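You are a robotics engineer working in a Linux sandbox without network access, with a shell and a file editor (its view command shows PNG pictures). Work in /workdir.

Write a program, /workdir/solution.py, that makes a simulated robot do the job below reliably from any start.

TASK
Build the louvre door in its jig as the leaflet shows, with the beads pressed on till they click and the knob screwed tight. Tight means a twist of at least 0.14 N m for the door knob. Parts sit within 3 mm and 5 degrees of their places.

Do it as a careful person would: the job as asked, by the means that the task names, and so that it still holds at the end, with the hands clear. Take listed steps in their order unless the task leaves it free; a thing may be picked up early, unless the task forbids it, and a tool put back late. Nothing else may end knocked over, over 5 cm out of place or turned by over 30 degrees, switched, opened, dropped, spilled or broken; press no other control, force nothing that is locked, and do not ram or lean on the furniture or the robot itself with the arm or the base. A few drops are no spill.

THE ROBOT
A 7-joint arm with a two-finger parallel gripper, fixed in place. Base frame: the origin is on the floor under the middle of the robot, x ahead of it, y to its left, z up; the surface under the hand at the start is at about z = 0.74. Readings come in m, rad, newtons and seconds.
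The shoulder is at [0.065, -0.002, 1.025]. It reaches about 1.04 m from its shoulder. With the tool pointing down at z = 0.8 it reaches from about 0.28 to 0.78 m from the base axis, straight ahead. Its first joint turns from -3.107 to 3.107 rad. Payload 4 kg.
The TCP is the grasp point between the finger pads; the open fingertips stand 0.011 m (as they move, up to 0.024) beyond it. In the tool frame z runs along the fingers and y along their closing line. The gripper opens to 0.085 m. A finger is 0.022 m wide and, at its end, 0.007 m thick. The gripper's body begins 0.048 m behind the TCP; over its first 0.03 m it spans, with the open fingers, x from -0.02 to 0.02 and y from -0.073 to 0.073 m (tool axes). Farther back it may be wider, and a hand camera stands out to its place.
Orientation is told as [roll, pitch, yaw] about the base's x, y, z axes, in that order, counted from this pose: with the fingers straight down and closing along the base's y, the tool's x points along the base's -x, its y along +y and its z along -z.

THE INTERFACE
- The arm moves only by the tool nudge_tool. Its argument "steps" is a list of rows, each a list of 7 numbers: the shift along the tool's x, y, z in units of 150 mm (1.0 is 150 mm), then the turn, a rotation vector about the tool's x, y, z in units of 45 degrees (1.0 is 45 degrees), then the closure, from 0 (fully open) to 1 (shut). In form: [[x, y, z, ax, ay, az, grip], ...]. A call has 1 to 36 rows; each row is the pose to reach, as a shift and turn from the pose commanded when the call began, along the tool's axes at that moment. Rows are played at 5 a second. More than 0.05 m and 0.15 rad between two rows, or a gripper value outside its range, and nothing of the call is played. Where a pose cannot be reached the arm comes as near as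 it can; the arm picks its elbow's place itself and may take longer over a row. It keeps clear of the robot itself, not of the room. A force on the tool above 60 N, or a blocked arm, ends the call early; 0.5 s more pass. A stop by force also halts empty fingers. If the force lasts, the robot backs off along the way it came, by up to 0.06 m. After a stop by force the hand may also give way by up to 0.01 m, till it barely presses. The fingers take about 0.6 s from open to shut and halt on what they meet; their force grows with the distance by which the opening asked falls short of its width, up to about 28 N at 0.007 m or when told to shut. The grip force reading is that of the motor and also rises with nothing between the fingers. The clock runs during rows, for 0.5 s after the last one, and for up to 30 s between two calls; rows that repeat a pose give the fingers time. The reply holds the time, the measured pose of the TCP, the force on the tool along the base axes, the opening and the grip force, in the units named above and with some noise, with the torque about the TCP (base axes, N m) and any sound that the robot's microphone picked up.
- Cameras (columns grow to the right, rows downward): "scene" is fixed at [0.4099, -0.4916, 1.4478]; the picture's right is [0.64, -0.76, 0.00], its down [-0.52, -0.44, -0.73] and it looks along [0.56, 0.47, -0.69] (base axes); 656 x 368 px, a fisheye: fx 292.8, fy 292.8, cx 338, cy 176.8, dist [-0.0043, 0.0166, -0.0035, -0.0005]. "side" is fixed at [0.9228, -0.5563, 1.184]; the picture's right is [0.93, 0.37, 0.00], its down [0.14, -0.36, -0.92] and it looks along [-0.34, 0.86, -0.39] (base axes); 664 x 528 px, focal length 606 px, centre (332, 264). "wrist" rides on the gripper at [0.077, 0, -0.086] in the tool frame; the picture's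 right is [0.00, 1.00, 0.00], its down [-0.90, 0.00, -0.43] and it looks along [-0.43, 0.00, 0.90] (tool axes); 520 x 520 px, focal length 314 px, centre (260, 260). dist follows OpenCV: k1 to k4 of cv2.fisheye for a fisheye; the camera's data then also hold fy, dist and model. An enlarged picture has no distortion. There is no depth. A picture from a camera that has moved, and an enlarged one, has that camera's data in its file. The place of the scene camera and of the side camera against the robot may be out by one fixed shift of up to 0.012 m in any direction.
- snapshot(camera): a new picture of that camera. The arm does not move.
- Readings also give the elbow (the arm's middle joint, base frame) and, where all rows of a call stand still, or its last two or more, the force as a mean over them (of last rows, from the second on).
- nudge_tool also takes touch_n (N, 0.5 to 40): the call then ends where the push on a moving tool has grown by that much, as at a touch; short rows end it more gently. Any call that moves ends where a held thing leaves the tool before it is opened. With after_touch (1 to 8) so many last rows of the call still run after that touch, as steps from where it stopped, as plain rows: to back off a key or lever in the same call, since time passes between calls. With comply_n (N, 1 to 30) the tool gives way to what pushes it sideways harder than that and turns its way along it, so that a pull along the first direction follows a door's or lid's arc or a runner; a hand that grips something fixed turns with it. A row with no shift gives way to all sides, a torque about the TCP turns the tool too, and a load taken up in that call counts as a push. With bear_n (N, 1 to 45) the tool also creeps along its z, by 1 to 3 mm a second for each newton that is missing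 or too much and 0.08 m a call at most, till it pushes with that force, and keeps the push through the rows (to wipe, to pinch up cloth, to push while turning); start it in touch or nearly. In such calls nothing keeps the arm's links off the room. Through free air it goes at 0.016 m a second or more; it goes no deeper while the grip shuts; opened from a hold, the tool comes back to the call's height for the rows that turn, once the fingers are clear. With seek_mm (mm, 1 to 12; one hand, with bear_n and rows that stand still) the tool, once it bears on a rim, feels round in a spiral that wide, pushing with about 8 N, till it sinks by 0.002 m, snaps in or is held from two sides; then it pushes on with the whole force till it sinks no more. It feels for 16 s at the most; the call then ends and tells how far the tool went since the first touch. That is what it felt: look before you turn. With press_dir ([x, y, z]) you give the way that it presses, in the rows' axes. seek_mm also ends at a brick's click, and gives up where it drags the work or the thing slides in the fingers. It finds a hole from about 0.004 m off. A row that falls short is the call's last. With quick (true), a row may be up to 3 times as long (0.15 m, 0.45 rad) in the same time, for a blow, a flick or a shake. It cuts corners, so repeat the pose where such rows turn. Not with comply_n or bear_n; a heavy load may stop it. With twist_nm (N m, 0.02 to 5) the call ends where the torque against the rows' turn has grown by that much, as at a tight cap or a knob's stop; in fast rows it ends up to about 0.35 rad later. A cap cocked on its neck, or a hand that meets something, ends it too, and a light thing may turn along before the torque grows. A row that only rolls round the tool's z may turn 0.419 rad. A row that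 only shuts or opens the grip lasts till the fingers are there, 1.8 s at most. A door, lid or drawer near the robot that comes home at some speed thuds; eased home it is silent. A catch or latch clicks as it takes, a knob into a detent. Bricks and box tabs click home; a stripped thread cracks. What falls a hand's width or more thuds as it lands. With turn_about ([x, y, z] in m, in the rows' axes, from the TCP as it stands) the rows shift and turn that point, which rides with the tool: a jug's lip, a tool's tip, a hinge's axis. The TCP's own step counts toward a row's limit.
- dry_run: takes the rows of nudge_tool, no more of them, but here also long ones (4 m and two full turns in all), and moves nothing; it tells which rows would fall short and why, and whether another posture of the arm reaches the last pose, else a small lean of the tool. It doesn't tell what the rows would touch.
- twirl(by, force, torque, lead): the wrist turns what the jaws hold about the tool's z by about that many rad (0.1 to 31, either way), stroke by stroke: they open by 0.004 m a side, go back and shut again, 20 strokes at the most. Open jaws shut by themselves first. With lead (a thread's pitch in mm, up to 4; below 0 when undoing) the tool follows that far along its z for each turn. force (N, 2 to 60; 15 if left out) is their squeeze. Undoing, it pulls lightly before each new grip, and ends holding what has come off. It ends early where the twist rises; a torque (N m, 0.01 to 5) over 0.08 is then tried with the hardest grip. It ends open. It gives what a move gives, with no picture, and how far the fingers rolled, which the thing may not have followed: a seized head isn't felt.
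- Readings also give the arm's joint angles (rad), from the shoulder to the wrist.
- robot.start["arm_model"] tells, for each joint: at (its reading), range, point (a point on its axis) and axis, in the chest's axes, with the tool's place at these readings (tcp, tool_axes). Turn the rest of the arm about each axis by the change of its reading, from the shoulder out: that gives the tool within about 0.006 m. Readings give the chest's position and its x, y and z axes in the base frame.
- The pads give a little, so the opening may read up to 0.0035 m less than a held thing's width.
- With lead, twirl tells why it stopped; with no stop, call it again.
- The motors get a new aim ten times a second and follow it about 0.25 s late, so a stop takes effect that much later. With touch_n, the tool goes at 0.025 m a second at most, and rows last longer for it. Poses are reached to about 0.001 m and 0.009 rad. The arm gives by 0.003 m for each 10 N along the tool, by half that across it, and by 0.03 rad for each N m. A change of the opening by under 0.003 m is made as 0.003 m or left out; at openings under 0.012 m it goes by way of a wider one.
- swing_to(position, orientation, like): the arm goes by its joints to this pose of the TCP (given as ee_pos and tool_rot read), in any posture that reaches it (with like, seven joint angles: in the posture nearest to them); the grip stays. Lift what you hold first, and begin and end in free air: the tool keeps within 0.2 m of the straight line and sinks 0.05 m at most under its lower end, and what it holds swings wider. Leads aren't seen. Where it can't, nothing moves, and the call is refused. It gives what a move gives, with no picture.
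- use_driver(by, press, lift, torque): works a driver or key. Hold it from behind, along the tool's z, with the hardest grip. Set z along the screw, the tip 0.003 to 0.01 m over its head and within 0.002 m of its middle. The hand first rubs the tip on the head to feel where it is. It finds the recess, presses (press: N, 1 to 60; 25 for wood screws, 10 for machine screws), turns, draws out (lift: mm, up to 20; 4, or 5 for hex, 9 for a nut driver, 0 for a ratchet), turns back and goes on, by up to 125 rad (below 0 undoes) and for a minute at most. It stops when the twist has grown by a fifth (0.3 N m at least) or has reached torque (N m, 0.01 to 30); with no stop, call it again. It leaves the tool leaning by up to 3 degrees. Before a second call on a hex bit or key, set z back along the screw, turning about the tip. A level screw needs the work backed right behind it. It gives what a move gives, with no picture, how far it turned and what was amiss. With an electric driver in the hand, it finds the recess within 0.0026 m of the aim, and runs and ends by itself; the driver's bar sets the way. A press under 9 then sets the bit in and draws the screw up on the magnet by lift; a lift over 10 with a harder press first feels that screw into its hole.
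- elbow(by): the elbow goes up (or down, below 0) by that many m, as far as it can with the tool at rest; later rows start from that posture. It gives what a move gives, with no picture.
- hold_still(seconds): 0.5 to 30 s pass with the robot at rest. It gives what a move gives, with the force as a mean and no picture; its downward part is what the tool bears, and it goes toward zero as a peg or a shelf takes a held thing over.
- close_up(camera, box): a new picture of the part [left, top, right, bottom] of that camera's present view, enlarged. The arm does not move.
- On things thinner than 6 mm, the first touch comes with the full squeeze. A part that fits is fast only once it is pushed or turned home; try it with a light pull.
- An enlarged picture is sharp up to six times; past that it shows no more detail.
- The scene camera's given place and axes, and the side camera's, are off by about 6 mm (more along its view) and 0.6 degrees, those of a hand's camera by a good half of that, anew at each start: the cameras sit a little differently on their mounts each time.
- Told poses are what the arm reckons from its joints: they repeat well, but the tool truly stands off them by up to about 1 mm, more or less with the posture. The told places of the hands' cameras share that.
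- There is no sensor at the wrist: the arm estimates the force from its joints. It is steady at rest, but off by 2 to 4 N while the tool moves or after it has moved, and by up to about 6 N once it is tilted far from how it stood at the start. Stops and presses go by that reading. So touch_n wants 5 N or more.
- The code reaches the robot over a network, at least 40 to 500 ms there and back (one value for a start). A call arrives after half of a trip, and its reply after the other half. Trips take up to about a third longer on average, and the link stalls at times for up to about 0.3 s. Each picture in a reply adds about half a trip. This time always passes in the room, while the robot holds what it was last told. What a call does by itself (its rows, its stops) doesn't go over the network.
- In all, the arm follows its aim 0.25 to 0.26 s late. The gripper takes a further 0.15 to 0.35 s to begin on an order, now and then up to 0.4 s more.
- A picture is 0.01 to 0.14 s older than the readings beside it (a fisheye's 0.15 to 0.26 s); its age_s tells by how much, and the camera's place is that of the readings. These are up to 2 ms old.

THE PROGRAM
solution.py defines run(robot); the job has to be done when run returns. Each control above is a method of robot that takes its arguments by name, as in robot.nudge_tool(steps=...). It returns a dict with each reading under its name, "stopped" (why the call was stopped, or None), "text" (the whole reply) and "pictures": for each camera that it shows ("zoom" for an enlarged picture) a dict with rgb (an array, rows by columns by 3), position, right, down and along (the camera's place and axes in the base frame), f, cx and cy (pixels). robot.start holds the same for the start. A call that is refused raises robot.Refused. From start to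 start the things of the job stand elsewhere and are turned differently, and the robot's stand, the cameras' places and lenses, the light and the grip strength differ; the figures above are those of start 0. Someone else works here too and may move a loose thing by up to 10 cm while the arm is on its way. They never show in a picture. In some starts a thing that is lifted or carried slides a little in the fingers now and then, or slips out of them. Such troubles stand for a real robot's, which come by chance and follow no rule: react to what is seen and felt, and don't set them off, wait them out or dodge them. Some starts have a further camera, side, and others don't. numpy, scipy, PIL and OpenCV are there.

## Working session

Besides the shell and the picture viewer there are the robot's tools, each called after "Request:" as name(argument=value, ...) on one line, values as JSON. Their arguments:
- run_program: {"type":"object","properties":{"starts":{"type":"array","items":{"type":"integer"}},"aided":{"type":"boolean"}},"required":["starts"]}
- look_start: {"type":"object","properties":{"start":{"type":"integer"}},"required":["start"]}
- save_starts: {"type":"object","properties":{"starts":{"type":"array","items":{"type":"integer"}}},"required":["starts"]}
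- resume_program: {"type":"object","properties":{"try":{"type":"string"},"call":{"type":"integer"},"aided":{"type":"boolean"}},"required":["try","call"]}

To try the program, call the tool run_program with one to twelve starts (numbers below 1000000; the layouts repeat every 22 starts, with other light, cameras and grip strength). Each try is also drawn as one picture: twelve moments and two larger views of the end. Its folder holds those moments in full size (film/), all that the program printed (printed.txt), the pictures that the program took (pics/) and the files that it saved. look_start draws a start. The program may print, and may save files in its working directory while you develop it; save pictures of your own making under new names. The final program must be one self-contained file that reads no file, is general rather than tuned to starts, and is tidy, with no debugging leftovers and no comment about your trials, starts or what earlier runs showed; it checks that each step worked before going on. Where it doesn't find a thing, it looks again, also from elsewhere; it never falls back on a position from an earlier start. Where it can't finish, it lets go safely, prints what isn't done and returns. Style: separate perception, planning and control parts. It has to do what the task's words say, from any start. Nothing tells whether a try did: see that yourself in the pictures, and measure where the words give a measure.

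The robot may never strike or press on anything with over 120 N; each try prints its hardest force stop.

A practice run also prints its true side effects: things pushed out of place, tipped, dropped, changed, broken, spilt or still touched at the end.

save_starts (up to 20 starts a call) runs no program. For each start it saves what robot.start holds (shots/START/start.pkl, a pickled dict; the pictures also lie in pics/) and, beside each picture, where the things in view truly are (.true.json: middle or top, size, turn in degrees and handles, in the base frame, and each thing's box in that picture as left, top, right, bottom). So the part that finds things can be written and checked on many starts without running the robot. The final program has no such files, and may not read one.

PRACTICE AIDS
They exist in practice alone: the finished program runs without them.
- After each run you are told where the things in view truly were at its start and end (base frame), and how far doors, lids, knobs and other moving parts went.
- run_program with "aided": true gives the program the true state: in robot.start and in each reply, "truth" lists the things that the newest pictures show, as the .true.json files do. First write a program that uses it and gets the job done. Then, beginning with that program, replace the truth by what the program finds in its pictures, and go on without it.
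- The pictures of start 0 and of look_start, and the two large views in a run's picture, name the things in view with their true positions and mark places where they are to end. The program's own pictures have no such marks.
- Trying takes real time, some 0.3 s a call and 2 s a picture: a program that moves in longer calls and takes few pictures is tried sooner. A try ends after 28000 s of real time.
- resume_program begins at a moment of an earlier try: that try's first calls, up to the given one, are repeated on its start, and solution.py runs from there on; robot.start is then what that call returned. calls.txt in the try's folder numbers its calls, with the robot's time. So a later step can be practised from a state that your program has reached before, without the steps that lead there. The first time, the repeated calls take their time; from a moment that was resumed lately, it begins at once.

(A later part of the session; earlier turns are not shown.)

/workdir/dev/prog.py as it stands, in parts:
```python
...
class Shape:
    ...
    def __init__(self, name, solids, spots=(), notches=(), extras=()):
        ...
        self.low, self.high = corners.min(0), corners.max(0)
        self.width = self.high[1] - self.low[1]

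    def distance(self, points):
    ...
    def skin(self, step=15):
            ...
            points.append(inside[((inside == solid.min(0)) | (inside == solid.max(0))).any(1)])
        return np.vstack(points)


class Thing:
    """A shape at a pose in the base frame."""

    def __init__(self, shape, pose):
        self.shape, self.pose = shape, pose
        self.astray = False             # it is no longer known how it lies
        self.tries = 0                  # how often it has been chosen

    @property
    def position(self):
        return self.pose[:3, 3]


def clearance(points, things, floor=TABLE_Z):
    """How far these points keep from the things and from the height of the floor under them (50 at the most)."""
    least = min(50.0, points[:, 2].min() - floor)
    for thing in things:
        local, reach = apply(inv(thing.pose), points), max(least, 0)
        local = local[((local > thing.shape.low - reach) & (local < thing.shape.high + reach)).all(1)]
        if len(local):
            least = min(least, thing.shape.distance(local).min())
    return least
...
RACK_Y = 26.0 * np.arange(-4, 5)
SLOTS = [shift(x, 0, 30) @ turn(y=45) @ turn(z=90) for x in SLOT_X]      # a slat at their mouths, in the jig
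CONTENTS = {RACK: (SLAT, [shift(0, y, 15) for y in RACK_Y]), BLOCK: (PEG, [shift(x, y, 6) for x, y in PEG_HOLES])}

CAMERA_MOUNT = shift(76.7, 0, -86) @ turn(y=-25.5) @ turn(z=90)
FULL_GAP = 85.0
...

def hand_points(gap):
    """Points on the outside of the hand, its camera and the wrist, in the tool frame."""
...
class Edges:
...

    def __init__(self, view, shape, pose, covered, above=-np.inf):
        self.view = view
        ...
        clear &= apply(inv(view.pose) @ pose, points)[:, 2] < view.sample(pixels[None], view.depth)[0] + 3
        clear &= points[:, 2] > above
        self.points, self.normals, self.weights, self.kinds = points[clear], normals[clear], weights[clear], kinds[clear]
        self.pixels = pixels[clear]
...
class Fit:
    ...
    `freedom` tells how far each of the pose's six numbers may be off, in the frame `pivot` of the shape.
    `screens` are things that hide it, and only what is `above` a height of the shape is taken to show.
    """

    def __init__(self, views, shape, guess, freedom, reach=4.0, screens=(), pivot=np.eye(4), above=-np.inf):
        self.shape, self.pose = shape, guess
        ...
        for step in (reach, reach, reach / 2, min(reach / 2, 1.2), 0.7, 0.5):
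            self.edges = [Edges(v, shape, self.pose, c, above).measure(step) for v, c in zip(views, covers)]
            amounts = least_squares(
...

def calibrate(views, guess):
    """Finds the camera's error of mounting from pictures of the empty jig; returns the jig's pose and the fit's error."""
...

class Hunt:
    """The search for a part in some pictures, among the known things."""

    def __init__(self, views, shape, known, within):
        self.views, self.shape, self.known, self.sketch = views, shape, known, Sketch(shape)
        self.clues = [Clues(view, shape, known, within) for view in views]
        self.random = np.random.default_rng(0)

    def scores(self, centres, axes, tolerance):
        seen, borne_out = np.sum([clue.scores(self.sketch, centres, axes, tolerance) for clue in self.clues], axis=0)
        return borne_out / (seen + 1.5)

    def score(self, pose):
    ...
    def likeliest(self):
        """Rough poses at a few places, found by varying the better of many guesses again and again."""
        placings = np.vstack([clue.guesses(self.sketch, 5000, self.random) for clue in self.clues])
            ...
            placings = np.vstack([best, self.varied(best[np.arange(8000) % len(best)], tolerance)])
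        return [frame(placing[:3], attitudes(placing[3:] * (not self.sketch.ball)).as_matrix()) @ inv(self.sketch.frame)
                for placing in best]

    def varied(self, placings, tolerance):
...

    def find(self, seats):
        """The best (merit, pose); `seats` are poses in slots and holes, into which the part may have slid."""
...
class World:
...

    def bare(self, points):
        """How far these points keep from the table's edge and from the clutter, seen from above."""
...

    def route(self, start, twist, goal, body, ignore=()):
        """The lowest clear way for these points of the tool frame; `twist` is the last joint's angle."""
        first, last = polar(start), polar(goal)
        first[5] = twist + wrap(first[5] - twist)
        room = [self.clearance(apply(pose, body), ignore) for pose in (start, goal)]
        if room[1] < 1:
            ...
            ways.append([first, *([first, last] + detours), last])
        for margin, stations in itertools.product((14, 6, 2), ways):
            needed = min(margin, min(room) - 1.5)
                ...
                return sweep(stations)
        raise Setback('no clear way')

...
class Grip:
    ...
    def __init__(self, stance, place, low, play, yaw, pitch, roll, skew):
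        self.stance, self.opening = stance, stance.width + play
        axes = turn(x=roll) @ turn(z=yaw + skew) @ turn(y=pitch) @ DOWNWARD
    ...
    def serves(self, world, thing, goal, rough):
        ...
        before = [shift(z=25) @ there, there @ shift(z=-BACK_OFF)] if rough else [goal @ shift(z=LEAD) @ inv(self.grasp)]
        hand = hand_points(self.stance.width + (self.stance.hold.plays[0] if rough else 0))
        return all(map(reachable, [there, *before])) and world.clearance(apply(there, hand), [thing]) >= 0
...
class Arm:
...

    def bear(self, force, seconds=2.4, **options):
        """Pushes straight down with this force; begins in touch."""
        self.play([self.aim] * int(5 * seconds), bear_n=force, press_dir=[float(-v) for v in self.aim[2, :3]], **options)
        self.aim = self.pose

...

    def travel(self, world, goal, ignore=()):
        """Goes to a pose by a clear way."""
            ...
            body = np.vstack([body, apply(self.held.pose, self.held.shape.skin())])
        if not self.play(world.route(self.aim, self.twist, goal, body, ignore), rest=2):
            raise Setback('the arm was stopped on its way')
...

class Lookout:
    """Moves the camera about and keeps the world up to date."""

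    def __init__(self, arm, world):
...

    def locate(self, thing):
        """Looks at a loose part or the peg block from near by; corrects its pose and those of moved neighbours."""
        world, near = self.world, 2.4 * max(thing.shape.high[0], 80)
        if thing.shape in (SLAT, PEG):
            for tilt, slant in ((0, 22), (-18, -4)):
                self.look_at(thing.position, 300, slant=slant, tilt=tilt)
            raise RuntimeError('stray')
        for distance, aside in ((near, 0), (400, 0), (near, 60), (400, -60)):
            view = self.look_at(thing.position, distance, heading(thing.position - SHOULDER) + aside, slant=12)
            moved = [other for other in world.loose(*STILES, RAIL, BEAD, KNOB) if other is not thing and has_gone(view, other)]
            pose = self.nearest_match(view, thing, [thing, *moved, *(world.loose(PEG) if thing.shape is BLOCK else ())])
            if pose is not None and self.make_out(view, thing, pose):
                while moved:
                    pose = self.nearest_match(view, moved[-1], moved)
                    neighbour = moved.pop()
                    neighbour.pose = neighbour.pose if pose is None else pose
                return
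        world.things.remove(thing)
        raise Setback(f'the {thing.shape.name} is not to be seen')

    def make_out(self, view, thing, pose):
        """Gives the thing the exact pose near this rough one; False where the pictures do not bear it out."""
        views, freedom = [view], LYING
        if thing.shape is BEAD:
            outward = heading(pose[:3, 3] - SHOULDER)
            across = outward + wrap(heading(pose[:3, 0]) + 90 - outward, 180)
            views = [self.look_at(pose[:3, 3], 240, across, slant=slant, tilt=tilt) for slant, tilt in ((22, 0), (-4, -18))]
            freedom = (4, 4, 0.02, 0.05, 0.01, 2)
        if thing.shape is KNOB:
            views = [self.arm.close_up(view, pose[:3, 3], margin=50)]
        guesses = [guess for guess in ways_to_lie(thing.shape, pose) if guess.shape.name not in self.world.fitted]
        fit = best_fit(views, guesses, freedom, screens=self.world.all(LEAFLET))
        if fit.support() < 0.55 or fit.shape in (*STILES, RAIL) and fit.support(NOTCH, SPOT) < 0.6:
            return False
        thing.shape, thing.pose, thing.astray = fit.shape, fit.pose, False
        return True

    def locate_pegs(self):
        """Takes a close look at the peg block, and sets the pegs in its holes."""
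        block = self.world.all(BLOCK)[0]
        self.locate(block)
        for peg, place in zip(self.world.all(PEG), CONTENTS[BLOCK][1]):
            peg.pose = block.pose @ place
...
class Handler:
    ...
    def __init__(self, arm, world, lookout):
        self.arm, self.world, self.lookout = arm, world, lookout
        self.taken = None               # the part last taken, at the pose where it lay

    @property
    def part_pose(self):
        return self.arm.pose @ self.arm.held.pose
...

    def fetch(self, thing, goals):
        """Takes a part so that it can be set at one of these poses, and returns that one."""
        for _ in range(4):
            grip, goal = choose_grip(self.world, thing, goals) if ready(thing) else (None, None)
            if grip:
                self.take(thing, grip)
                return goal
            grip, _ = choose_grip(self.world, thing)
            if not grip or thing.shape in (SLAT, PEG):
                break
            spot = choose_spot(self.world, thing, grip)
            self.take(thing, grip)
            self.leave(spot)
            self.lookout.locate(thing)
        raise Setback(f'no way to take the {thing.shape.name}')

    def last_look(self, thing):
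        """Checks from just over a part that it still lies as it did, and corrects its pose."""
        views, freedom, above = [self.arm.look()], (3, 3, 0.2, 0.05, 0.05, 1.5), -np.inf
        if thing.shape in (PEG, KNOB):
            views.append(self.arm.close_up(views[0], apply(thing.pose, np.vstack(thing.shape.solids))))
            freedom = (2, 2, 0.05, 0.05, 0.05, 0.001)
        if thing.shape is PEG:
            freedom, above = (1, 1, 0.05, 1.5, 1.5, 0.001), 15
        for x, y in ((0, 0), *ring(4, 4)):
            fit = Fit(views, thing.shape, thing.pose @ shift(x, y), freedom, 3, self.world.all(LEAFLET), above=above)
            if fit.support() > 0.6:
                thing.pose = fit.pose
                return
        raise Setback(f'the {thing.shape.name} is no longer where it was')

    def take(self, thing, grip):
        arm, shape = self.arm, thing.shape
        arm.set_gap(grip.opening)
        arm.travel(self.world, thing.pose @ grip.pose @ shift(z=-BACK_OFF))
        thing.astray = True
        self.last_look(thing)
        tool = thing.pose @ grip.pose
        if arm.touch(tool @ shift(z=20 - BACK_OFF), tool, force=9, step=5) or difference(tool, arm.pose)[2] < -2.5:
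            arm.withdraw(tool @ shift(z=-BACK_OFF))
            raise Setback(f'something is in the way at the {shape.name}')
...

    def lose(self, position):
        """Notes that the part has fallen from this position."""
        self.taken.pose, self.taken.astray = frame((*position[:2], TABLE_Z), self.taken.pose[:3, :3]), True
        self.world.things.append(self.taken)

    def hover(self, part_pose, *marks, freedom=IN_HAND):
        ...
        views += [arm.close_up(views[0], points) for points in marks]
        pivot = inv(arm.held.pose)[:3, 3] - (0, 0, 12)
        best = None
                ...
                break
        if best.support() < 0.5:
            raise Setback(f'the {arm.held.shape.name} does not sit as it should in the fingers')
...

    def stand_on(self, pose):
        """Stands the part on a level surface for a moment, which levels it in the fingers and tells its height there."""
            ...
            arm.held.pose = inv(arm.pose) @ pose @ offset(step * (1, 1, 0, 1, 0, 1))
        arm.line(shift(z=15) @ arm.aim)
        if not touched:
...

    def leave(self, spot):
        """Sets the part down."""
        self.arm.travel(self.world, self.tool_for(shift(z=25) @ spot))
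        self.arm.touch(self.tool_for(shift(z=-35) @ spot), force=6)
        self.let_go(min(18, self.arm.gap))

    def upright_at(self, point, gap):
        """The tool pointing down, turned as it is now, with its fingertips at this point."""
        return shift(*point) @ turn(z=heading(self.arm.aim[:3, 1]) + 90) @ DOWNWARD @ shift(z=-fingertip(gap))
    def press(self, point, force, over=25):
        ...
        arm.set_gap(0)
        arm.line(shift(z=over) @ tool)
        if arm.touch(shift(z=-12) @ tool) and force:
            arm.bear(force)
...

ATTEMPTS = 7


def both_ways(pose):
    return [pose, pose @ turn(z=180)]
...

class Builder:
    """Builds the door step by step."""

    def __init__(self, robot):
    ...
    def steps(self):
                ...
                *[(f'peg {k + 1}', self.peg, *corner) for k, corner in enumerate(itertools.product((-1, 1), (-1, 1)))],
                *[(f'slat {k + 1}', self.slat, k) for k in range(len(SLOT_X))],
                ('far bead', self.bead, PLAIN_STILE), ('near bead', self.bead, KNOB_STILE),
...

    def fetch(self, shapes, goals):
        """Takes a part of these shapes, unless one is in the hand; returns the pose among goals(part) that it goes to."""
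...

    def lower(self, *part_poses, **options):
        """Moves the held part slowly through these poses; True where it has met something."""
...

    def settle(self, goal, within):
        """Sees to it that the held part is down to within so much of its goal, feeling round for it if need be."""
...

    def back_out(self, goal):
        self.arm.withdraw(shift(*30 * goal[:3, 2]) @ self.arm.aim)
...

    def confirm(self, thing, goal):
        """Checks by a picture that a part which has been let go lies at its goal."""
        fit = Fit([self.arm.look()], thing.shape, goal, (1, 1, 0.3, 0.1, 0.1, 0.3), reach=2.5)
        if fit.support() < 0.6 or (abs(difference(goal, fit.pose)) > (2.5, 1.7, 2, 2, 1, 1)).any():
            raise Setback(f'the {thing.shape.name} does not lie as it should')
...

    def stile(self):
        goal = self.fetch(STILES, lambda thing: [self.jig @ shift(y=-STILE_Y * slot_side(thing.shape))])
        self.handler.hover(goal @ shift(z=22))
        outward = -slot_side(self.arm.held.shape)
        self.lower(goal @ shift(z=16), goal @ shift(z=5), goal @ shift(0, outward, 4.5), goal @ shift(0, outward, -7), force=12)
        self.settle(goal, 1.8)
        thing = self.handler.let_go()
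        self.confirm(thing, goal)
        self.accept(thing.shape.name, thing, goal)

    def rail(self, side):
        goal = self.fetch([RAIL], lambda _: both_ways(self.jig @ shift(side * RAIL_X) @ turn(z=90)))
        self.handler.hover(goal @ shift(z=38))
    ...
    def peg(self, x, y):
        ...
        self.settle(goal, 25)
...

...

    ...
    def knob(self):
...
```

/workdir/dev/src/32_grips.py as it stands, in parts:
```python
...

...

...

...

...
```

View /workdir/tmp/a.png

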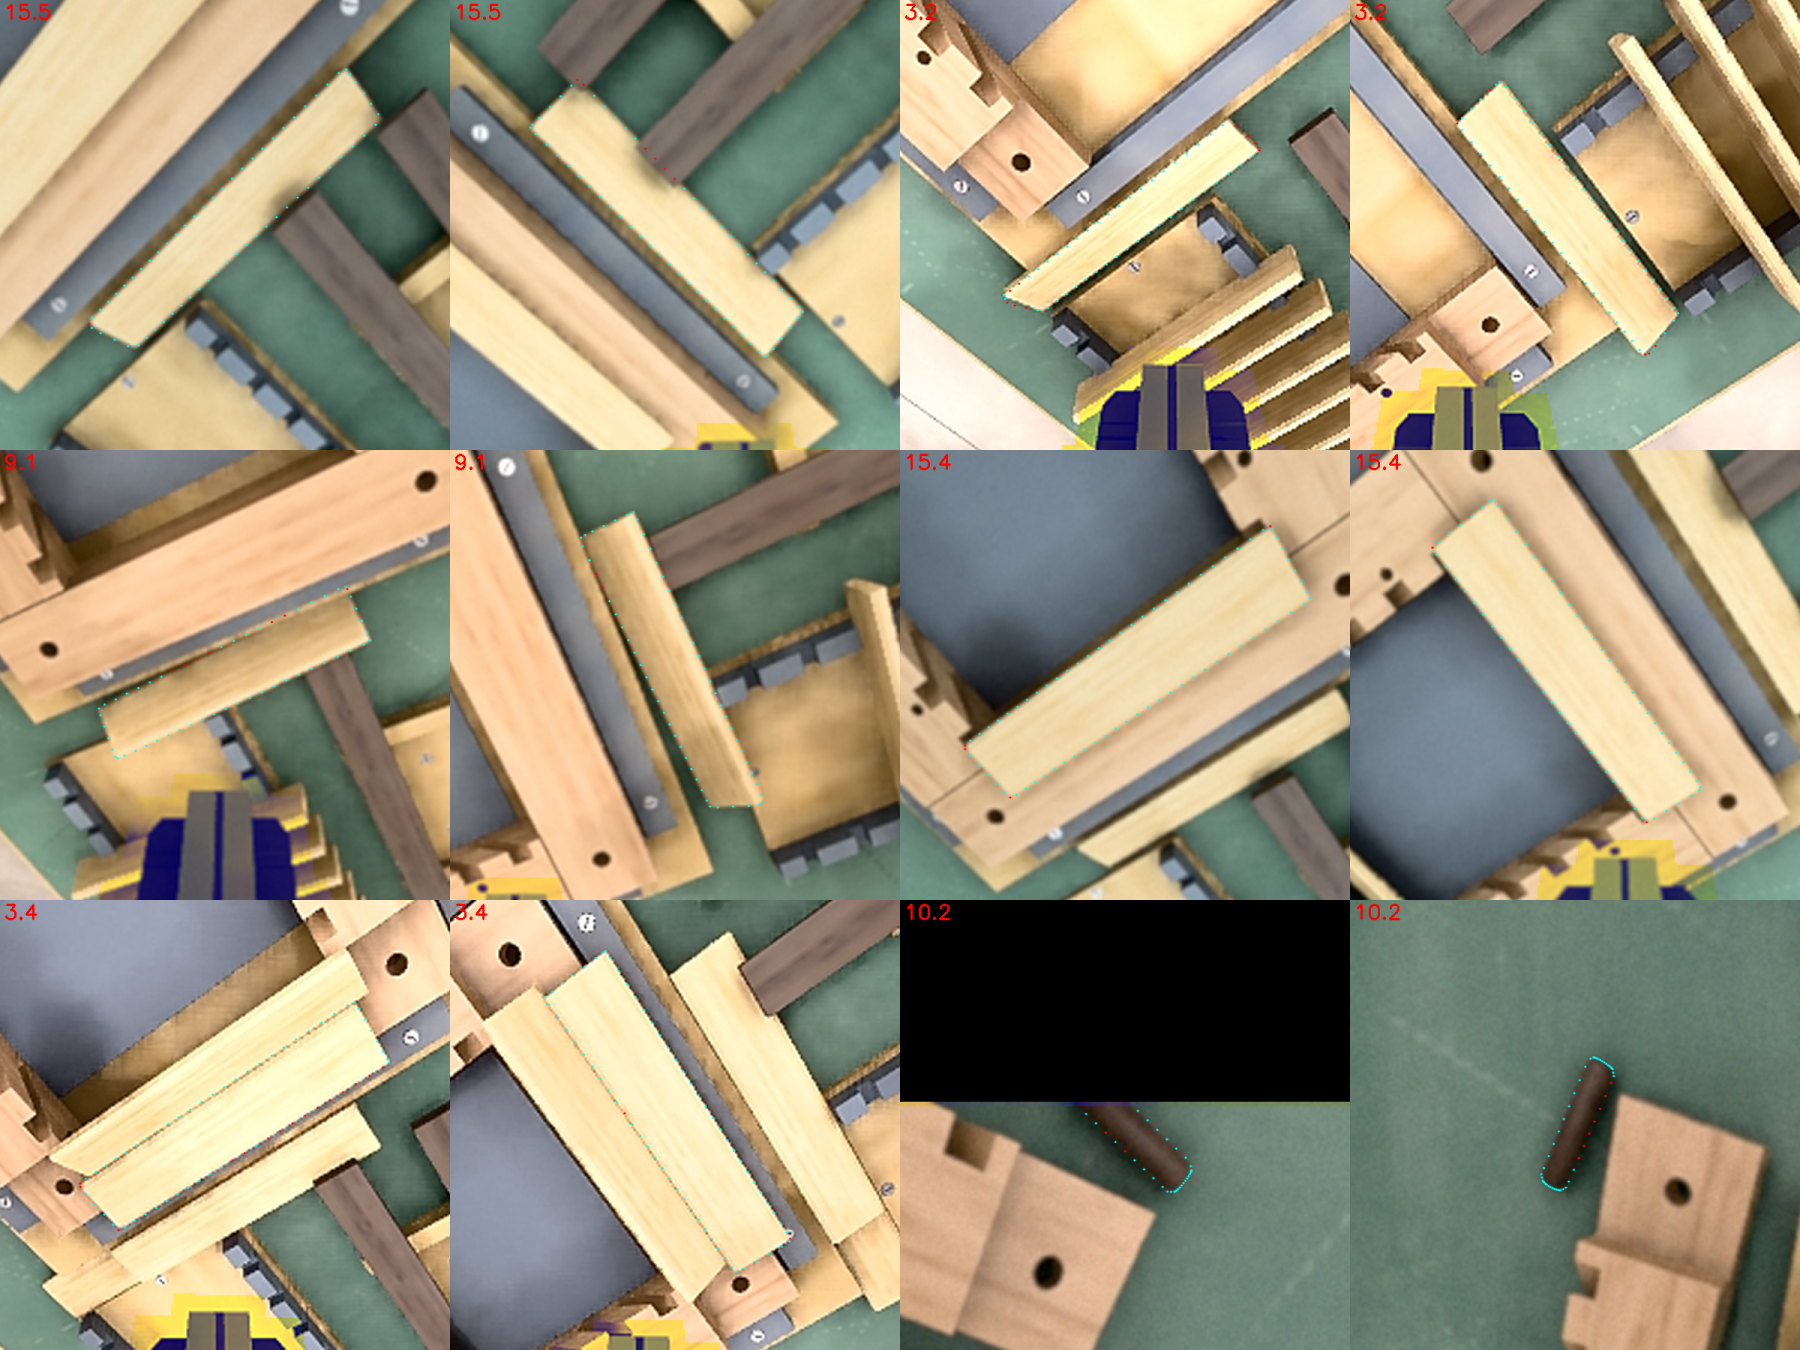

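```bash
cd /workdir; grep -n "ignore\|\.width\|upright(\|ready(" dev/src/*.py | grep -v "^dev/src/32" ; python3 - <<'EOF'
import sys; sys.path.insert(0,'/workdir/dev')
from sub import *
# ---- head
sub('00_head',"""        self.width = self.high[1] - self.low[1]
""","""        self.middle = (np.vstack(solids).min(0) + np.vstack(solids).max(0)) / 2
""")
sub('00_head',"""        return np.vstack(points)

""","""        return np.vstack(points)

    def surface(self):
        \"\"\"Points on the body itself.\"\"\"
        skin = self.skin(4)
        return np.vstack([skin[self.distance(skin) < 0.5], *self.pieces])

""")
sub('00_head',"""        self.astray = False             # it is no longer known how it lies
""","""        self.astray = False             # it may lie anyhow, not as it was laid out
""")
sub('00_head',"""        return self.pose[:3, 3]

""","""        return self.pose[:3, 3]

    @property
    def middle(self):
        return apply(self.pose, self.shape.middle)

    def aligned_with(self, pose, distance, angle):
        \"\"\"Whether it lies near this pose, with its z along that pose's z one way or the other.\"\"\"
        return norm(self.middle - apply(pose, self.shape.middle)) < distance and norm(np.cross(self.pose[:3, 2], pose[:3, 2])) < sin(angle)

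""")
# ---- kit
between('10_kit',"SLOTS = [","CAMERA_MOUNT",'''SLOTS = [shift(x, 0, 30) @ turn(y=45) @ turn(z=90) for x in SLOT_X]      # a slat at each slot's mouth, in the jig
CONTENTS = {RACK: (SLAT, [shift(0, y, 15) for y in RACK_Y]), BLOCK: (PEG, [shift(x, y, 6) for x, y in PEG_HOLES])}
# Where parts sink into other things: (that thing, the part, its poses there).
SEATS = [*((holder, *contents) for holder, contents in CONTENTS.items()),
         (JIG, SLAT, [slot @ shift(z=-SLOT_DEPTH) for slot in SLOTS]),
         (JIG, PEG, [shift(x, y, 15) for x, y in grid((-RAIL_X, RAIL_X), (-STILE_Y, STILE_Y))]),
         (KNOB_STILE, BEAD, [shift(0, PIN_Y, 30)]), (PLAIN_STILE, BEAD, [shift(0, -PIN_Y, 30)]),
         (KNOB_STILE, KNOB, [shift(0, STUD_Y, 36)])]
KNOB_WIDTH = 32.0

''')
sub('10_kit',"def hand_points(gap):","@functools.lru_cache\ndef hand_points(gap):")
# ---- fit
sub('22_fit',"""    def __init__(self, view, shape, pose, covered, above=-np.inf):""","""    def __init__(self, view, shape, pose, covered):""")
sub('22_fit',"""        clear &= points[:, 2] > above
""","")
sub('22_fit',"""    `screens` are things that hide it, and only what is `above` a height of the shape is taken to show.
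""","""    `screens` are things that hide it.
""")
sub('22_fit',"pivot=np.eye(4), above=-np.inf):","pivot=np.eye(4)):")
sub('22_fit',"Edges(v, shape, self.pose, c, above)","Edges(v, shape, self.pose, c)")
sub('22_fit',"def calibrate(views, guess):",'''def first_good_fit(views, shape, guesses, freedom, **options):
    """The fit from the first of these poses that is well borne out, or else the best one."""
    best = None
    for guess in guesses:
        fit = Fit(views, shape, guess, freedom, reach=3, **options)
        best = fit if best is None or fit.support() > best.support() + 0.03 else best
        if best.support() > 0.8:
            break
    return best


def calibrate(views, guess):''')
# ---- stray
between('26_stray',"class Hunt:","    def scores(self, centres",'''class Hunt:
    """The search for a part in some pictures, among the known things.

    `seats` are poses in slots and holes, into which it may have slid; `within` tells which points are worth a look.
    """

    def __init__(self, views, shape, known, seats, within):
        self.views, self.shape, self.known, self.seats, self.sketch = views, shape, known, seats, Sketch(shape)
        self.clues = [Clues(view, shape, known, within) for view in views]
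        self.random = np.random.default_rng(0)

''')
sub('26_stray','''        """Rough poses at a few places, found by varying the better of many guesses again and again."""''','''        """Rough poses at a few places, the best first, found by varying the better of many guesses again and again."""''')
sub('26_stray','''        return [frame(placing[:3], attitudes(placing[3:] * (not self.sketch.ball)).as_matrix()) @ inv(self.sketch.frame)
                for placing in best]
''','''        poses = [frame(placing[:3], attitudes(placing[3:] * (not self.sketch.ball)).as_matrix()) @ inv(self.sketch.frame)
                 for placing in best]
        return sorted(poses + self.seats, key=self.score, reverse=True)
''')
between('26_stray',"    def find(self, seats):",None,'''    def find(self):
        """The best (merit, pose). A round part is so turned that its y is level."""
        surface, best = self.shape.surface(), (0, None)
        for pose in self.likeliest()[:4]:
            if self.score(pose) < best[0] - 1.05:
                break
            for fit in self.fits(pose):
                seated = any(Thing(self.shape, fit.pose).aligned_with(seat, 20, 20) for seat in self.seats)
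                room = clearance(apply(fit.pose, surface), self.known)
                doubt = 0 if seated else ramp(room, -1.5, -12) + ramp(room, 2.5, 25)
                merit = self.score(fit.pose) + fit.support() + 0.3 * fit.support(NOTCH, SPOT) - 0.4 * doubt
                if merit > best[0]:
                    best = merit, fit.pose @ turn(z=heading(fit.pose[2]) if self.sketch.round else 0)
        return best
''')
# ---- planning
sub('30_planning','''    def bare(self, points):''','''    def others(self, thing):
        return [other for other in self.things if other is not thing]

    def seats(self, thing):
        """The poses in slots and holes that are free for this part."""
        poses = [holder.pose @ place for shape, part, places in SEATS if part is thing.shape
                 for holder in self.all(shape) for place in places]
        return [pose for pose in poses
                if not any(other.aligned_with(pose, 15, 20) for other in self.others(thing) if other.shape is thing.shape)]

    def crowding(self, points, thing):
        """The share of these points that lie at the table's edge or in other things than this one."""
        taken = [other.shape.distance(apply(inv(other.pose), points)) < 0 for other in self.others(thing)]
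        return np.any(taken + [inside(self.table, points) < 15], axis=0).mean()

    def bare(self, points):''')
between('30_planning',"    def route(self","        first, last =",'''    def route(self, start, twist, goal, body, laden):
        """The lowest clear way for these points of the tool frame; `twist` is the last joint's angle.

        A laden hand keeps away from the table's edge if it can.
        """
''')
sub('30_planning',"self.clearance(apply(pose, body), ignore) for pose in (start, goal)]","self.clearance(apply(pose, body)) for pose in (start, goal)]")
between('30_planning',"        for margin, stations in itertools.product((14, 6, 2), ways):","        raise Setback('no clear way')",'''        inset = min(120, *inside(self.table, np.array([start[:3, 3], goal[:3, 3]]))) - 10 if laden else None
        for (margin, wary), stations in itertools.product(((14, laden), (6, laden), (2, False)), ways):
            needed, poses = min(margin, min(room) - 1.5), sweep(stations, 20, 4)
            if wary and inside(self.table, np.array(poses)[:, :3, 3]).min() < inset:
                continue
            if all((abs(first[5]) > 145 or reachable(pose, 1)) and self.clearance(apply(pose, body)) >= needed for pose in poses):
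                return sweep(stations)
''')
sub('40_control',"def travel(self, world, goal, ignore=()):","def travel(self, world, goal):")
sub('40_control',"goal, body, ignore), rest=2)","goal, body, bool(self.held)), rest=2)")
sub('40_control','''    def bear(self, force, seconds=2.4, **options):
        """Pushes straight down with this force; begins in touch."""
        self.play([self.aim] * int(5 * seconds), bear_n=force, press_dir=[float(-v) for v in self.aim[2, :3]], **options)
''','''    def bear(self, force, towards=None, **options):
        """Pushes straight down with this force, on the spot or on the way towards a pose; begins in touch."""
        poses = [self.aim] * 12 if towards is None else [self.aim] * 3 + straight(self.aim, towards, 4)
        self.play(poses, bear_n=force, press_dir=[float(-v) for v in self.aim[2, :3]], **options)
''')
# ---- grips
sub('32_grips',"PEG: Hold((5, -5, 0, 10, -10)","PEG: Hold((5, -5, 0, 7.5, -7.5)")
between('32_grips',"    axis, poses = np.array","    return [Stance(shape, *side)",'''    poses, turnings = [pose], [turn(x=angle) for angle in (0, 90, 180, 270)]
    if shape in (PEG, KNOB):
        turnings = [turn(), turn(y=90), turn(y=180) if shape is KNOB else turn(y=90) @ turn(z=90)]
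    if shape in (PEG, SLAT):
        poses = [twin for twin in (pose, pose @ shift(z=shape.high[2]) @ turn(x=180)) if twin[2, 2] > -0.5]
    sides = sorted(itertools.product(poses, turnings), key=lambda side: -np.dot(*side)[2, 2].round(2))
''')
between('32_grips',"    def room(self, world, thing):","    def serves(",'''    def room(self, world, thing):
        """How clear of everything the hand keeps on its way into this grip; 0 where it cannot get there."""
        tool, hand, room = self.stance.pose @ self.pose, hand_points(self.opening), 50.0
        for points in (hand_points(self.stance.width), *(hand - (0, 0, back) for back in (0, 12, 25, BACK_OFF))):
            room = min(room, world.clearance(apply(tool, points), [thing]))
            if room < LEAST_ROOM or self.upper_tip > 0.8 * self.stance.height:
                return 0
        within_reach = reachable(tool) and reachable(tool @ shift(*self.lift), 2) and reachable(tool @ shift(z=-BACK_OFF))
        return within_reach * min(room, thing.shape.distance(apply(self.pose, hand)).min())

''')
sub('32_grips',"            if room < 0.6:","            if room < LEAST_ROOM:")
sub('32_grips',"LEAD = 45.0 ","LEAST_ROOM = 0.6                        # between the fingers and anything else\nLEAD = 45.0 ")
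sub('32_grips',"    for stance in stances(thing)[:1] if rough else [stance for stance in stances(thing) if not stance.shaky]:\n","    for stance in [stance for stance in stances(thing) if rough or not stance.shaky]:\n")
between('32_grips',"    body, options = apply(attitude","    return [(cost, place @ turn(z=yaw)",'''    body, options = apply(attitude, shape.skin()), []
    if shape is BEAD:
        places = [(abs(y) / 24, rest.pose @ shift(0, y, 12.2)) for rest in world.all(REST) for y in (0, 24, -24)]
    else:
        places = [(abs(radius - 620) / 60 + abs(twist) / 45, shift(*SHOULDER[:2], TABLE_Z) @ turn(z=azimuth) @ shift(radius) @ turn(z=twist))
                  for azimuth, radius, twist in grid(range(-80, 101, 6), range(460, 701, 60), range(-90, 91, 30))]
    for cost, place in places:
        outline = apply(place, body)
        if shape is BEAD:
            room = 4 + world.clearance(outline, [thing, *world.all(REST)], floor=0)
        else:
            room = min(world.clearance(outline, [thing], floor=0), world.bare(outline))
        if room > 12:
            options.append((cost + 5.5 * ramp(room, 45, 12), place))
''')
s=open('/workdir/dev/src/32_grips.py').read()
open('/workdir/dev/src/32_grips.py','w').write(s+'''

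def choose_drag(world, thing):
    """Poses of the shut hand, from and to, that drag a part which cannot be gripped to where it has more room."""
    body, yaw = apply(thing.pose, thing.shape.surface()), heading(np.dot(thing.pose, inv(stances(thing)[0].attitude))[:3, 0])
    halo = (body[::len(body) // 20, None] * (1, 1, 0) + np.c_[ring(14, 6), np.full(6, body[:, 2].min() + 2)]).reshape(-1, 3)
    halo = np.vstack([halo + (0, 0, rise) for rise in (0, 13, 26)])
    allowed, shifts = min(world.clearance(body, [thing], floor=0), 0) - 2, []
    for direction in np.arange(yaw, yaw + 360, 3):
        for distance in range(10, 270, 10):
            way = shift(*distance * turn(z=direction)[:3, 0])
            if world.clearance(apply(way, body), [thing], floor=0) < allowed:
                break
            if distance % 30 == 0:
                shifts.append((world.crowding(apply(way, halo), thing) + distance / 4000, way))
    hands = []
    for along, across, twist in grid((0, 20, -20, 45, -45), (0, 5, -5), (0, 90, 180, 270)):
        place = shift(*thing.middle) @ turn(z=yaw) @ shift(along, across)
        local = apply(inv(place), body)
        under = local[(abs(local[:, :2]) < 7).all(1), 2]
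        hands += [place @ shift(z=under.max()) @ turn(z=twist) @ DOWNWARD @ shift(z=-fingertip(0))] if len(under) else []
    for (_, way), hand in itertools.product(sorted(shifts, key=lambda option: option[0])[:25], hands):
        if all(reachable(pose) and world.clearance(apply(pose, hand_points(0)), [thing]) > LEAST_ROOM
               for pose in [hand, *straight(hand, way @ hand, 10)]):
            return hand, way @ hand
    raise Setback(f'no way to take the {thing.shape.name}')
''')
# ---- lookout
between('50_lookout',"    def locate(self, thing):","    def make_out(",'''    def locate(self, thing):
        """Corrects the pose of a loose part."""
        if thing.astray or not self.recognise(thing):
            thing.astray = True
            self.hunt(thing)

    def recognise(self, thing):
        """Looks for a thing that lies flat near its last place; corrects its pose and those of moved neighbours."""
        world = self.world
        for distance, aside in ((close_range(thing.shape), 0), (400, 0), (close_range(thing.shape), 60)):
            view = self.look_at(thing.position, distance, heading(thing.position - SHOULDER) + aside, slant=12)
            moved = [other for other in world.loose(*STILES, RAIL, BEAD, KNOB)
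                     if other is not thing and not other.astray and has_gone(view, other)]
            pose = self.nearest_match(view, thing, [thing, *moved, *(world.loose(PEG) if thing.shape is BLOCK else ())])
            if pose is not None and self.make_out(view, thing, pose):
                while moved:
                    pose = self.nearest_match(view, moved[-1], moved)
                    neighbour = moved.pop()
                    neighbour.pose = neighbour.pose if pose is None else pose
                return True
        return False

    def hunt(self, thing):
        """Finds a part that may lie anyhow: round its last place, or else on the whole table."""
        arm, world, shape = self.arm, self.world, thing.shape
        last = np.r_[thing.middle[:2], TABLE_Z + 25]

        def search_in(views, centre, radius):
            return Hunt(views, shape, world.others(thing), world.seats(thing), lambda points: (
                (inside(world.table, points) > -30) & (norm((points - centre)[..., :2]) < radius + shape.high[0])))

        arm.set_gap(arm.gap + 10)
        arm.line(shift(z=40) @ arm.aim, 10)
        arm.set_gap(0)
        for radius in (230, np.inf):
            views = self.survey() if radius == np.inf else self.look_round(last, max(close_range(shape), 300))
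            finds = []
            for rough in search_in(views, last, radius).likeliest()[:3]:
                middle = apply(rough, shape.middle)
                finds.append(search_in(self.look_round(middle, close_range(shape)), middle, 40).find())
                if finds[-1][0] > SURE_MERIT:
                    break
            merit, pose = max(finds, key=lambda find: find[0])
            if merit > LEAST_MERIT:
                thing.pose = pose
                return
        raise Setback(f'the {shape.name} is not to be seen')

''')
sub('50_lookout',"        thing.shape, thing.pose, thing.astray = fit.shape, fit.pose, False","        thing.shape, thing.pose = fit.shape, fit.pose")
sub('50_lookout',"        self.locate(block)\n","        self.recognise(block)\n")
sub('50_lookout',"\n\nclass Lookout:",'''LEAST_MERIT, SURE_MERIT = 1.0, 1.25     # of a find in a hunt


def close_range(shape):
    """The distance from which a thing fills the picture."""
    return 2.4 * max(shape.high[0], 80)


class Lookout:''')
# ---- handler
between('52_handler',"        self.taken = None ","    @property",'''        self.taken = None               # the part last taken, at the pose where it lay
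        self.stance = None              # as what it was gripped

''')
between('52_handler',"    def fetch(self","    def lose(",'''    def fetch(self, thing, goals):
        """Takes a part so that it can be set at one of its goals, and returns that one; moves it first if need be."""
        for _ in range(5):
            grip, goal = choose_grip(self.world, thing, goals)
            if grip:
                self.take(thing, grip)
                return goal
            grip, spot = choose_grip(self.world, thing)
            if grip:
                self.take(thing, grip)
                self.leave(spot)
            elif thing.tries > 1:
                self.drag(thing)
            else:
                break
            self.lookout.locate(thing)
        raise Setback(f'no way to take the {thing.shape.name}')

    def drag(self, thing):
        """Draws a part out of a tight place with the shut fingertips on its top."""
        arm, (start, end) = self.arm, choose_drag(self.world, thing)
        arm.set_gap(0)
        arm.travel(self.world, shift(z=25) @ start)
        thing.astray = True
        if arm.touch(shift(z=-12) @ start, force=6):
            arm.bear(5, end @ inv(start) @ arm.aim)
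            thing.pose = shift(*(arm.aim - start)[:2, 3]) @ thing.pose
        arm.withdraw(shift(z=40) @ arm.aim)

    def last_look(self, thing):
        """Checks from just over a part that it still lies as it did, and corrects its pose."""
        views, freedom, base = [self.arm.look()], (3, 3, 0.2, 0.05, 0.05, 1.5), inv(self.stance.attitude)
        if thing.shape in (PEG, KNOB):
            views.append(self.arm.close_up(views[0], apply(thing.pose, np.vstack(thing.shape.solids))))
        if thing.shape in (PEG, KNOB) and self.stance.upright:
            freedom = (1, 1, 0.05, 1.5, 1.5, 0.001) if thing.shape is PEG else (2, 2, 0.05, 0.05, 0.05, 0.001)
        if thing.shape is PEG or thing.astray:
            for view in views:
                view.depth, _ = render(view, self.world.others(thing))
        guesses = [thing.pose @ base @ shift(x, y) @ inv(base) for x, y in ((0, 0), *ring(4, 4))]
        fit = first_good_fit(views, thing.shape, guesses, freedom, screens=self.world.all(LEAFLET), pivot=base)
        if fit.support() < 0.6:
            raise Setback(f'the {thing.shape.name} is no longer where it was')
        thing.pose = fit.pose

    def take(self, thing, grip):
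        arm, shape, self.stance = self.arm, thing.shape, grip.stance
        thing.pose = grip.stance.pose
        arm.set_gap(grip.opening)
        arm.travel(self.world, thing.pose @ grip.pose @ shift(z=-BACK_OFF))
        try:
            self.last_look(thing)
        finally:
            thing.astray |= shape not in PATTERNS
        tool = thing.pose @ grip.pose
        if arm.touch(tool @ shift(z=20 - BACK_OFF), tool, force=9, step=5) or difference(tool, arm.pose)[2] < -2.5:
            arm.withdraw(tool @ shift(z=-BACK_OFF))
            raise Setback(f'something is in the way at the {shape.name}')
        arm.set_gap(0)
        if not -3 < arm.gap - grip.stance.width < 6:
            arm.set_gap(grip.opening)
            arm.withdraw(tool @ shift(z=-BACK_OFF))
            raise Setback(f'the fingers have missed the {shape.name}')
        self.world.things.remove(thing)
        self.taken, arm.held = thing, Thing(shape, grip.grasp)
        arm.line(arm.aim @ shift(*grip.lift), 8)

''')
sub('52_handler',"""        self.taken.pose, self.taken.astray = frame((*position[:2], TABLE_Z), self.taken.pose[:3, :3]), True
""","""        self.taken.pose, self.taken.astray = shift(*position[:2], TABLE_Z) @ turn(z=heading(self.arm.aim[:3, 1]) + 90), True
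""")
between('52_handler',"        pivot = inv(arm.held.pose)[:3, 3]","        if best.support() < 0.5:",'''        base = inv(self.stance.attitude)
        pivot = base @ shift(*inv(arm.held.pose @ base)[:3, 3] - (0, 0, 12))
        slips = grid((0, 5, 10) if freedom[2] > 1 else [0], (0, -5, 5, -10, 10) if freedom[4] > 1 else [0])
        guesses = [views[0].hand @ arm.held.pose @ pivot @ shift(z=-down) @ turn(y=pitch) @ inv(pivot) for down, pitch in slips]
        best = first_good_fit(views, arm.held.shape, guesses, freedom, pivot=pivot)
''')
between('52_handler',"    def stand_on(","        arm.line(shift(z=15)",'''    def stand_on(self, place):
        """Stands the part on a level surface for a moment, which levels it in the fingers and tells its height there."""
        arm, attitude = self.arm, self.stance.attitude
        arm.travel(self.world, self.tool_for(shift(z=18) @ place @ attitude))
        touched = arm.touch(self.tool_for(shift(z=-12) @ place @ attitude), force=8)
        step = difference(place, self.part_pose @ inv(attitude))
        if touched:
            arm.held.pose = inv(arm.pose) @ place @ offset(step * (1, 1, 0, 1, 0, 1)) @ attitude
''')
between('52_handler',"    def leave(","    def upright_at(",'''    def leave(self, spot):
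        """Sets the part down."""
        arm, astray = self.arm, self.taken.astray
        arm.travel(self.world, self.tool_for(shift(z=25) @ spot))
        arm.touch(self.tool_for(shift(z=-35) @ spot), force=6)
        self.let_go(self.stance.hold.plays[0]).astray = astray

''')
sub('52_handler',"        arm.line(shift(z=over) @ tool)\n        if arm.touch","        arm.travel(self.world, shift(z=over) @ tool)\n        if arm.touch")
EOF
```

```text
dev/src/00_head.py:124:        self.width = self.high[1] - self.low[1]
dev/src/30_planning.py:82:    def clearance(self, points, ignore=(), floor=TABLE_Z):
dev/src/30_planning.py:83:        return clearance(points, [thing for thing in self.things if thing not in ignore], floor)
dev/src/30_planning.py:85:    def route(self, start, twist, goal, body, ignore=()):
dev/src/30_planning.py:89:        room = [self.clearance(apply(pose, body), ignore) for pose in (start, goal)]
dev/src/30_planning.py:101:            if all((abs(first[5]) > 145 or reachable(pose, 1)) and self.clearance(apply(pose, body), ignore) >= needed
dev/src/40_control.py:96:    def travel(self, world, goal, ignore=()):
dev/src/40_control.py:101:        if not self.play(world.route(self.aim, self.twist, goal, body, ignore), rest=2):
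dev/src/52_handler.py:27:            grip, goal = choose_grip(self.world, thing, goals) if ready(thing) else (None, None)
dev/src/52_handler.py:66:        if not -3 < arm.gap - grip.width < 6:
dev/src/54_builder.py:228:        arm, tool = self.arm, self.handler.upright_at(apply(knob.pose, (0, 0, 14)), KNOB.width)
dev/src/54_builder.py:229:        arm.set_gap(KNOB.width + 16)
dev/src/54_builder.py:231:        arm.set_gap(KNOB.width + 16)
```

```bash
cd /workdir; python3 - <<'EOF'
import sys; sys.path.insert(0,'/workdir/dev')
from sub import *
p='/workdir/dev/src/52_handler.py'; s=open(p).read()
s=s.replace("        self.stance = None              # as what it was gripped","        self.grip = None                # how it was taken")
s=s.replace("arm, shape, self.stance = self.arm, thing.shape, grip.stance","arm, shape, self.grip = self.arm, thing.shape, grip")
s=s.replace("self.let_go(self.stance.hold.plays[0])","self.let_go(self.grip.play)").replace("self.stance.","self.grip.stance.")
open(p,'w').write(s)
sub('32_grips',"self.stance, self.opening = stance, stance.width + play","self.stance, self.play, self.opening = stance, play, stance.width + play")
sub('32_grips',"hand = hand_points(self.stance.width + (self.stance.hold.plays[0] if rough else 0))","hand = hand_points(self.opening if rough else self.stance.width)")
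B='54_builder'
sub(B,"ATTEMPTS = 7","ATTEMPTS = 9")
between(B,"def both_ways","class Builder",'''def both_ways(pose, cost=0):
    return [(cost, pose), (cost, pose @ turn(z=180))]


def all_round(pose):
    return [(0, pose @ turn(z=yaw)) for yaw in ALL_ROUND]


''')
sub(B,"self.slat, k) for k in","self.slat) for k in")
between(B,"    def fetch(self, shapes","    def lower(",'''    def choose(self, *shapes):
        """The part to go on with: the one in the hand, or else a loose one, after a look at it. Strays come first."""
        if self.arm.held:
            return self.handler.taken
        if not self.world.loose(*shapes):
            self.lookout.take_stock(self.lookout.survey())
        if not self.world.loose(*shapes):
            raise Setback(f'no {shapes[0].name} is to be found')
        thing = min(self.world.loose(*shapes), key=lambda thing: (
            thing.tries - 4.5 * thing.astray, norm(thing.position - (SHOULDER + self.jig[:3, 3]) / 2)))
        thing.tries += 1
        if thing.astray or thing.shape in PATTERNS:
            self.lookout.locate(thing)
        return thing

    def fetch(self, thing, goals):
        """Takes the part, unless it is in the hand; returns the pose among goals(stance) that it goes to."""
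        if not self.arm.held:
            self.goal = None
            self.goal = self.handler.fetch(thing, goals)
        return self.goal.copy()

''')
between(B,"    def settle(","    def back_out(",'''    def settle(self, goal, within, at_worst=0.0):
        """Sees to it that the held part is down to within so much of its goal, feeling round for it if need be."""
        for options in ({}, {'seek_mm': 4}):
            if self.height_over(goal) > within:
                self.arm.bear(12, **options)
        if self.height_over(goal) > max(within, at_worst):
            self.back_out(goal)

''')
sub(B,"""    def confirm(self, thing, goal):""","""    def confirm(self, thing, goal, height=2.0):""")
sub(B,"(2.5, 1.7, 2, 2, 1, 1)","(2.5, 1.7, height, 2, 1, 1)")
between(B,"    def stile(self):","    def rail(",'''    def stile(self):
        thing = self.choose(*STILES)
        goal = self.fetch(thing, lambda _: [(0, self.jig @ shift(y=-STILE_Y * slot_side(thing.shape)))])
        self.handler.hover(goal @ shift(z=22))
        outward = -1.5 * slot_side(thing.shape)
        self.lower(goal @ shift(z=16), goal @ shift(z=5), goal @ shift(0, outward, 4.5), goal @ shift(0, outward, -7), force=12)
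        self.settle(goal, 0.9, at_worst=1.5)
        self.confirm(self.handler.let_go(), goal, height=1.5)
        self.accept(thing.shape.name, thing, goal)

''')
sub(B,"self.fetch([RAIL], lambda _:","self.fetch(self.choose(RAIL), lambda _:")
sub(B,"""        goal = self.fetch([PEG], lambda _: all_round(corner @ shift(z=3)))
""","""        goal = self.fetch(self.choose(PEG), lambda stance: all_round(corner @ shift(z=3 if stance.upright else 18)))
        short = max(difference(corner, goal)[2] - 3, 3)     # by so much the hand leaves it short of home
        goal[:3, 3] = apply(corner, (0, 0, 3))
""")
sub(B,"self.lower(goal @ shift(z=38), goal @ shift(z=3), force=12, step=2)","self.lower(goal @ shift(z=38), goal @ shift(z=short), force=12, step=2)")
between(B,"    def slat(self, index):","    def bead(",'''    def slat(self):
        thing = self.choose(SLAT)
        free = {k: self.jig @ slot for k, slot in enumerate(SLOTS) if ('slat', k) not in self.world.fitted}
        if self.arm.held or slot_of(thing, free) is None:
            self.insert_slat(thing, free)
        index = slot_of(thing, free)
        goal = free[index] @ shift(z=-SLOT_DEPTH)
        if self.push_slat(goal) > 2.5:
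            raise Setback('the slat does not go home')
        self.confirm(thing, goal)
        self.accept(('slat', index), thing, goal)

    def insert_slat(self, thing, free):
        """Starts a slat in a pair of slots as deep as the hand can go, and lets it slide in."""
        def goals(stance):
            """The hand needs room on the slat's lower side to hold it by its faces, on its upper side by its edges."""
            slot, ways = (min(free), ((19.5, 0), (8, 0))) if stance.upright else (max(free), ((12, 0), (8, 0), (7, 8)))
            return [goal for rank, (depth, flatter) in enumerate(ways)
                    for goal in both_ways(free[slot] @ turn(x=flatter) @ shift(z=-depth), 3 * rank)]

        goal = self.fetch(thing, goals)
        depth = (30 - (inv(self.jig) @ goal)[2, 3]) / goal[2, 2]
        mouth = goal @ shift(z=depth)
        self.handler.stand_on(self.jig @ shift(RAIL_X, 0, 30) @ turn(z=heading((inv(self.jig) @ mouth)[:3, 0])))
        self.handler.hover(mouth @ shift(-16 * np.sign(inv(self.arm.held.pose)[0, 0]), 0, 22), freedom=GAUGED)
        self.end_first(mouth @ shift(z=0.5), 73.5, 5)
        self.lower(goal, force=10)
        if self.height_over(mouth) > -5.5:
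            self.back_out(mouth)
        self.handler.let_go(6 if self.handler.grip.stance.upright else 4)
        thing.pose = goal

    def push_slat(self, goal):
        """Pushes a slat down its slots with the shut fingers; returns by how much it still stands out."""
        arm, top = self.arm, goal @ shift(z=30)
        side = 90 * np.sign(arm.aim[:3, 0] @ self.jig[:3, 1])
        axes = frame(axes=self.jig[:3, :3]) @ turn(y=20) @ turn(z=side) @ DOWNWARD
        far, near, home = (shift(*apply(top, (0, 0, back)) + (0, 0, 1)) @ axes @ shift(z=-fingertip(0)) for back in (45, 28, 0.5))
        arm.set_gap(0)
        arm.travel(self.world, far)
        arm.touch(near, home, force=10, step=5)
        short = (arm.pose[:3, 3] - home[:3, 3]) @ top[:3, 2]
        arm.withdraw(far)
        return short

''')
sub(B,"\n\nclass Builder:",'''

def slot_of(slat, slots):
    """The key of the slot that the slat has both its ends in, or None."""
    for key, slot in slots.items():
        ends = apply(inv(slot) @ slat.pose, grid((-73.5, 73.5), [0], [15]))
        if slat.aligned_with(slot, 40, 15) and (abs(ends[:, 1]) < 3).all() and (ends[:, 2] < 11).all():
            return key
    return None


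class Builder:''')
sub(B,"self.fetch([BEAD], lambda _:","self.fetch(self.choose(BEAD), lambda _:")
sub(B,"self.fetch([KNOB], lambda _:","self.fetch(self.choose(KNOB), lambda _:")
p='/workdir/dev/src/54_builder.py'; s=open(p).read(); open(p,'w').write(s.replace('KNOB.width','KNOB_WIDTH'))
EOF
python3 dev/build.py; python3 -m pyflakes dev/prog.py 2>&1 | head; grep -n "fit" runs/027_start12/trace.txt | sed -n 1,5p; grep -n "== 9 " -A32 runs/027_start12/trace.txt | cut -c1-220
```

```text
built 2042 lines
python3.13: No module named pyflakes
39:  fit6 knob stile v[16] d=[-6.97 -1.47  0.01  0.    0.   -0.27] sup=0.77/0.23 n=209
40:  fit7 knob stile v[16] d=[-6.17 -1.5   0.    0.    0.   -0.26] sup=0.62/0.05 n=213
41:  fit8 knob stile v[16] d=[ 6.98  1.49  0.01 -0.   -0.   -0.26] sup=0.85/0.50 n=208
42:  fit9 knob stile v[16] d=[-5.16  1.59  0.   -0.   -0.   -0.24] sup=0.78/0.56 n=208
43:  fit10 plain stile v[16] d=[-6.39 -1.53  0.    0.    0.   -0.25] sup=0.95/0.83 n=209
```

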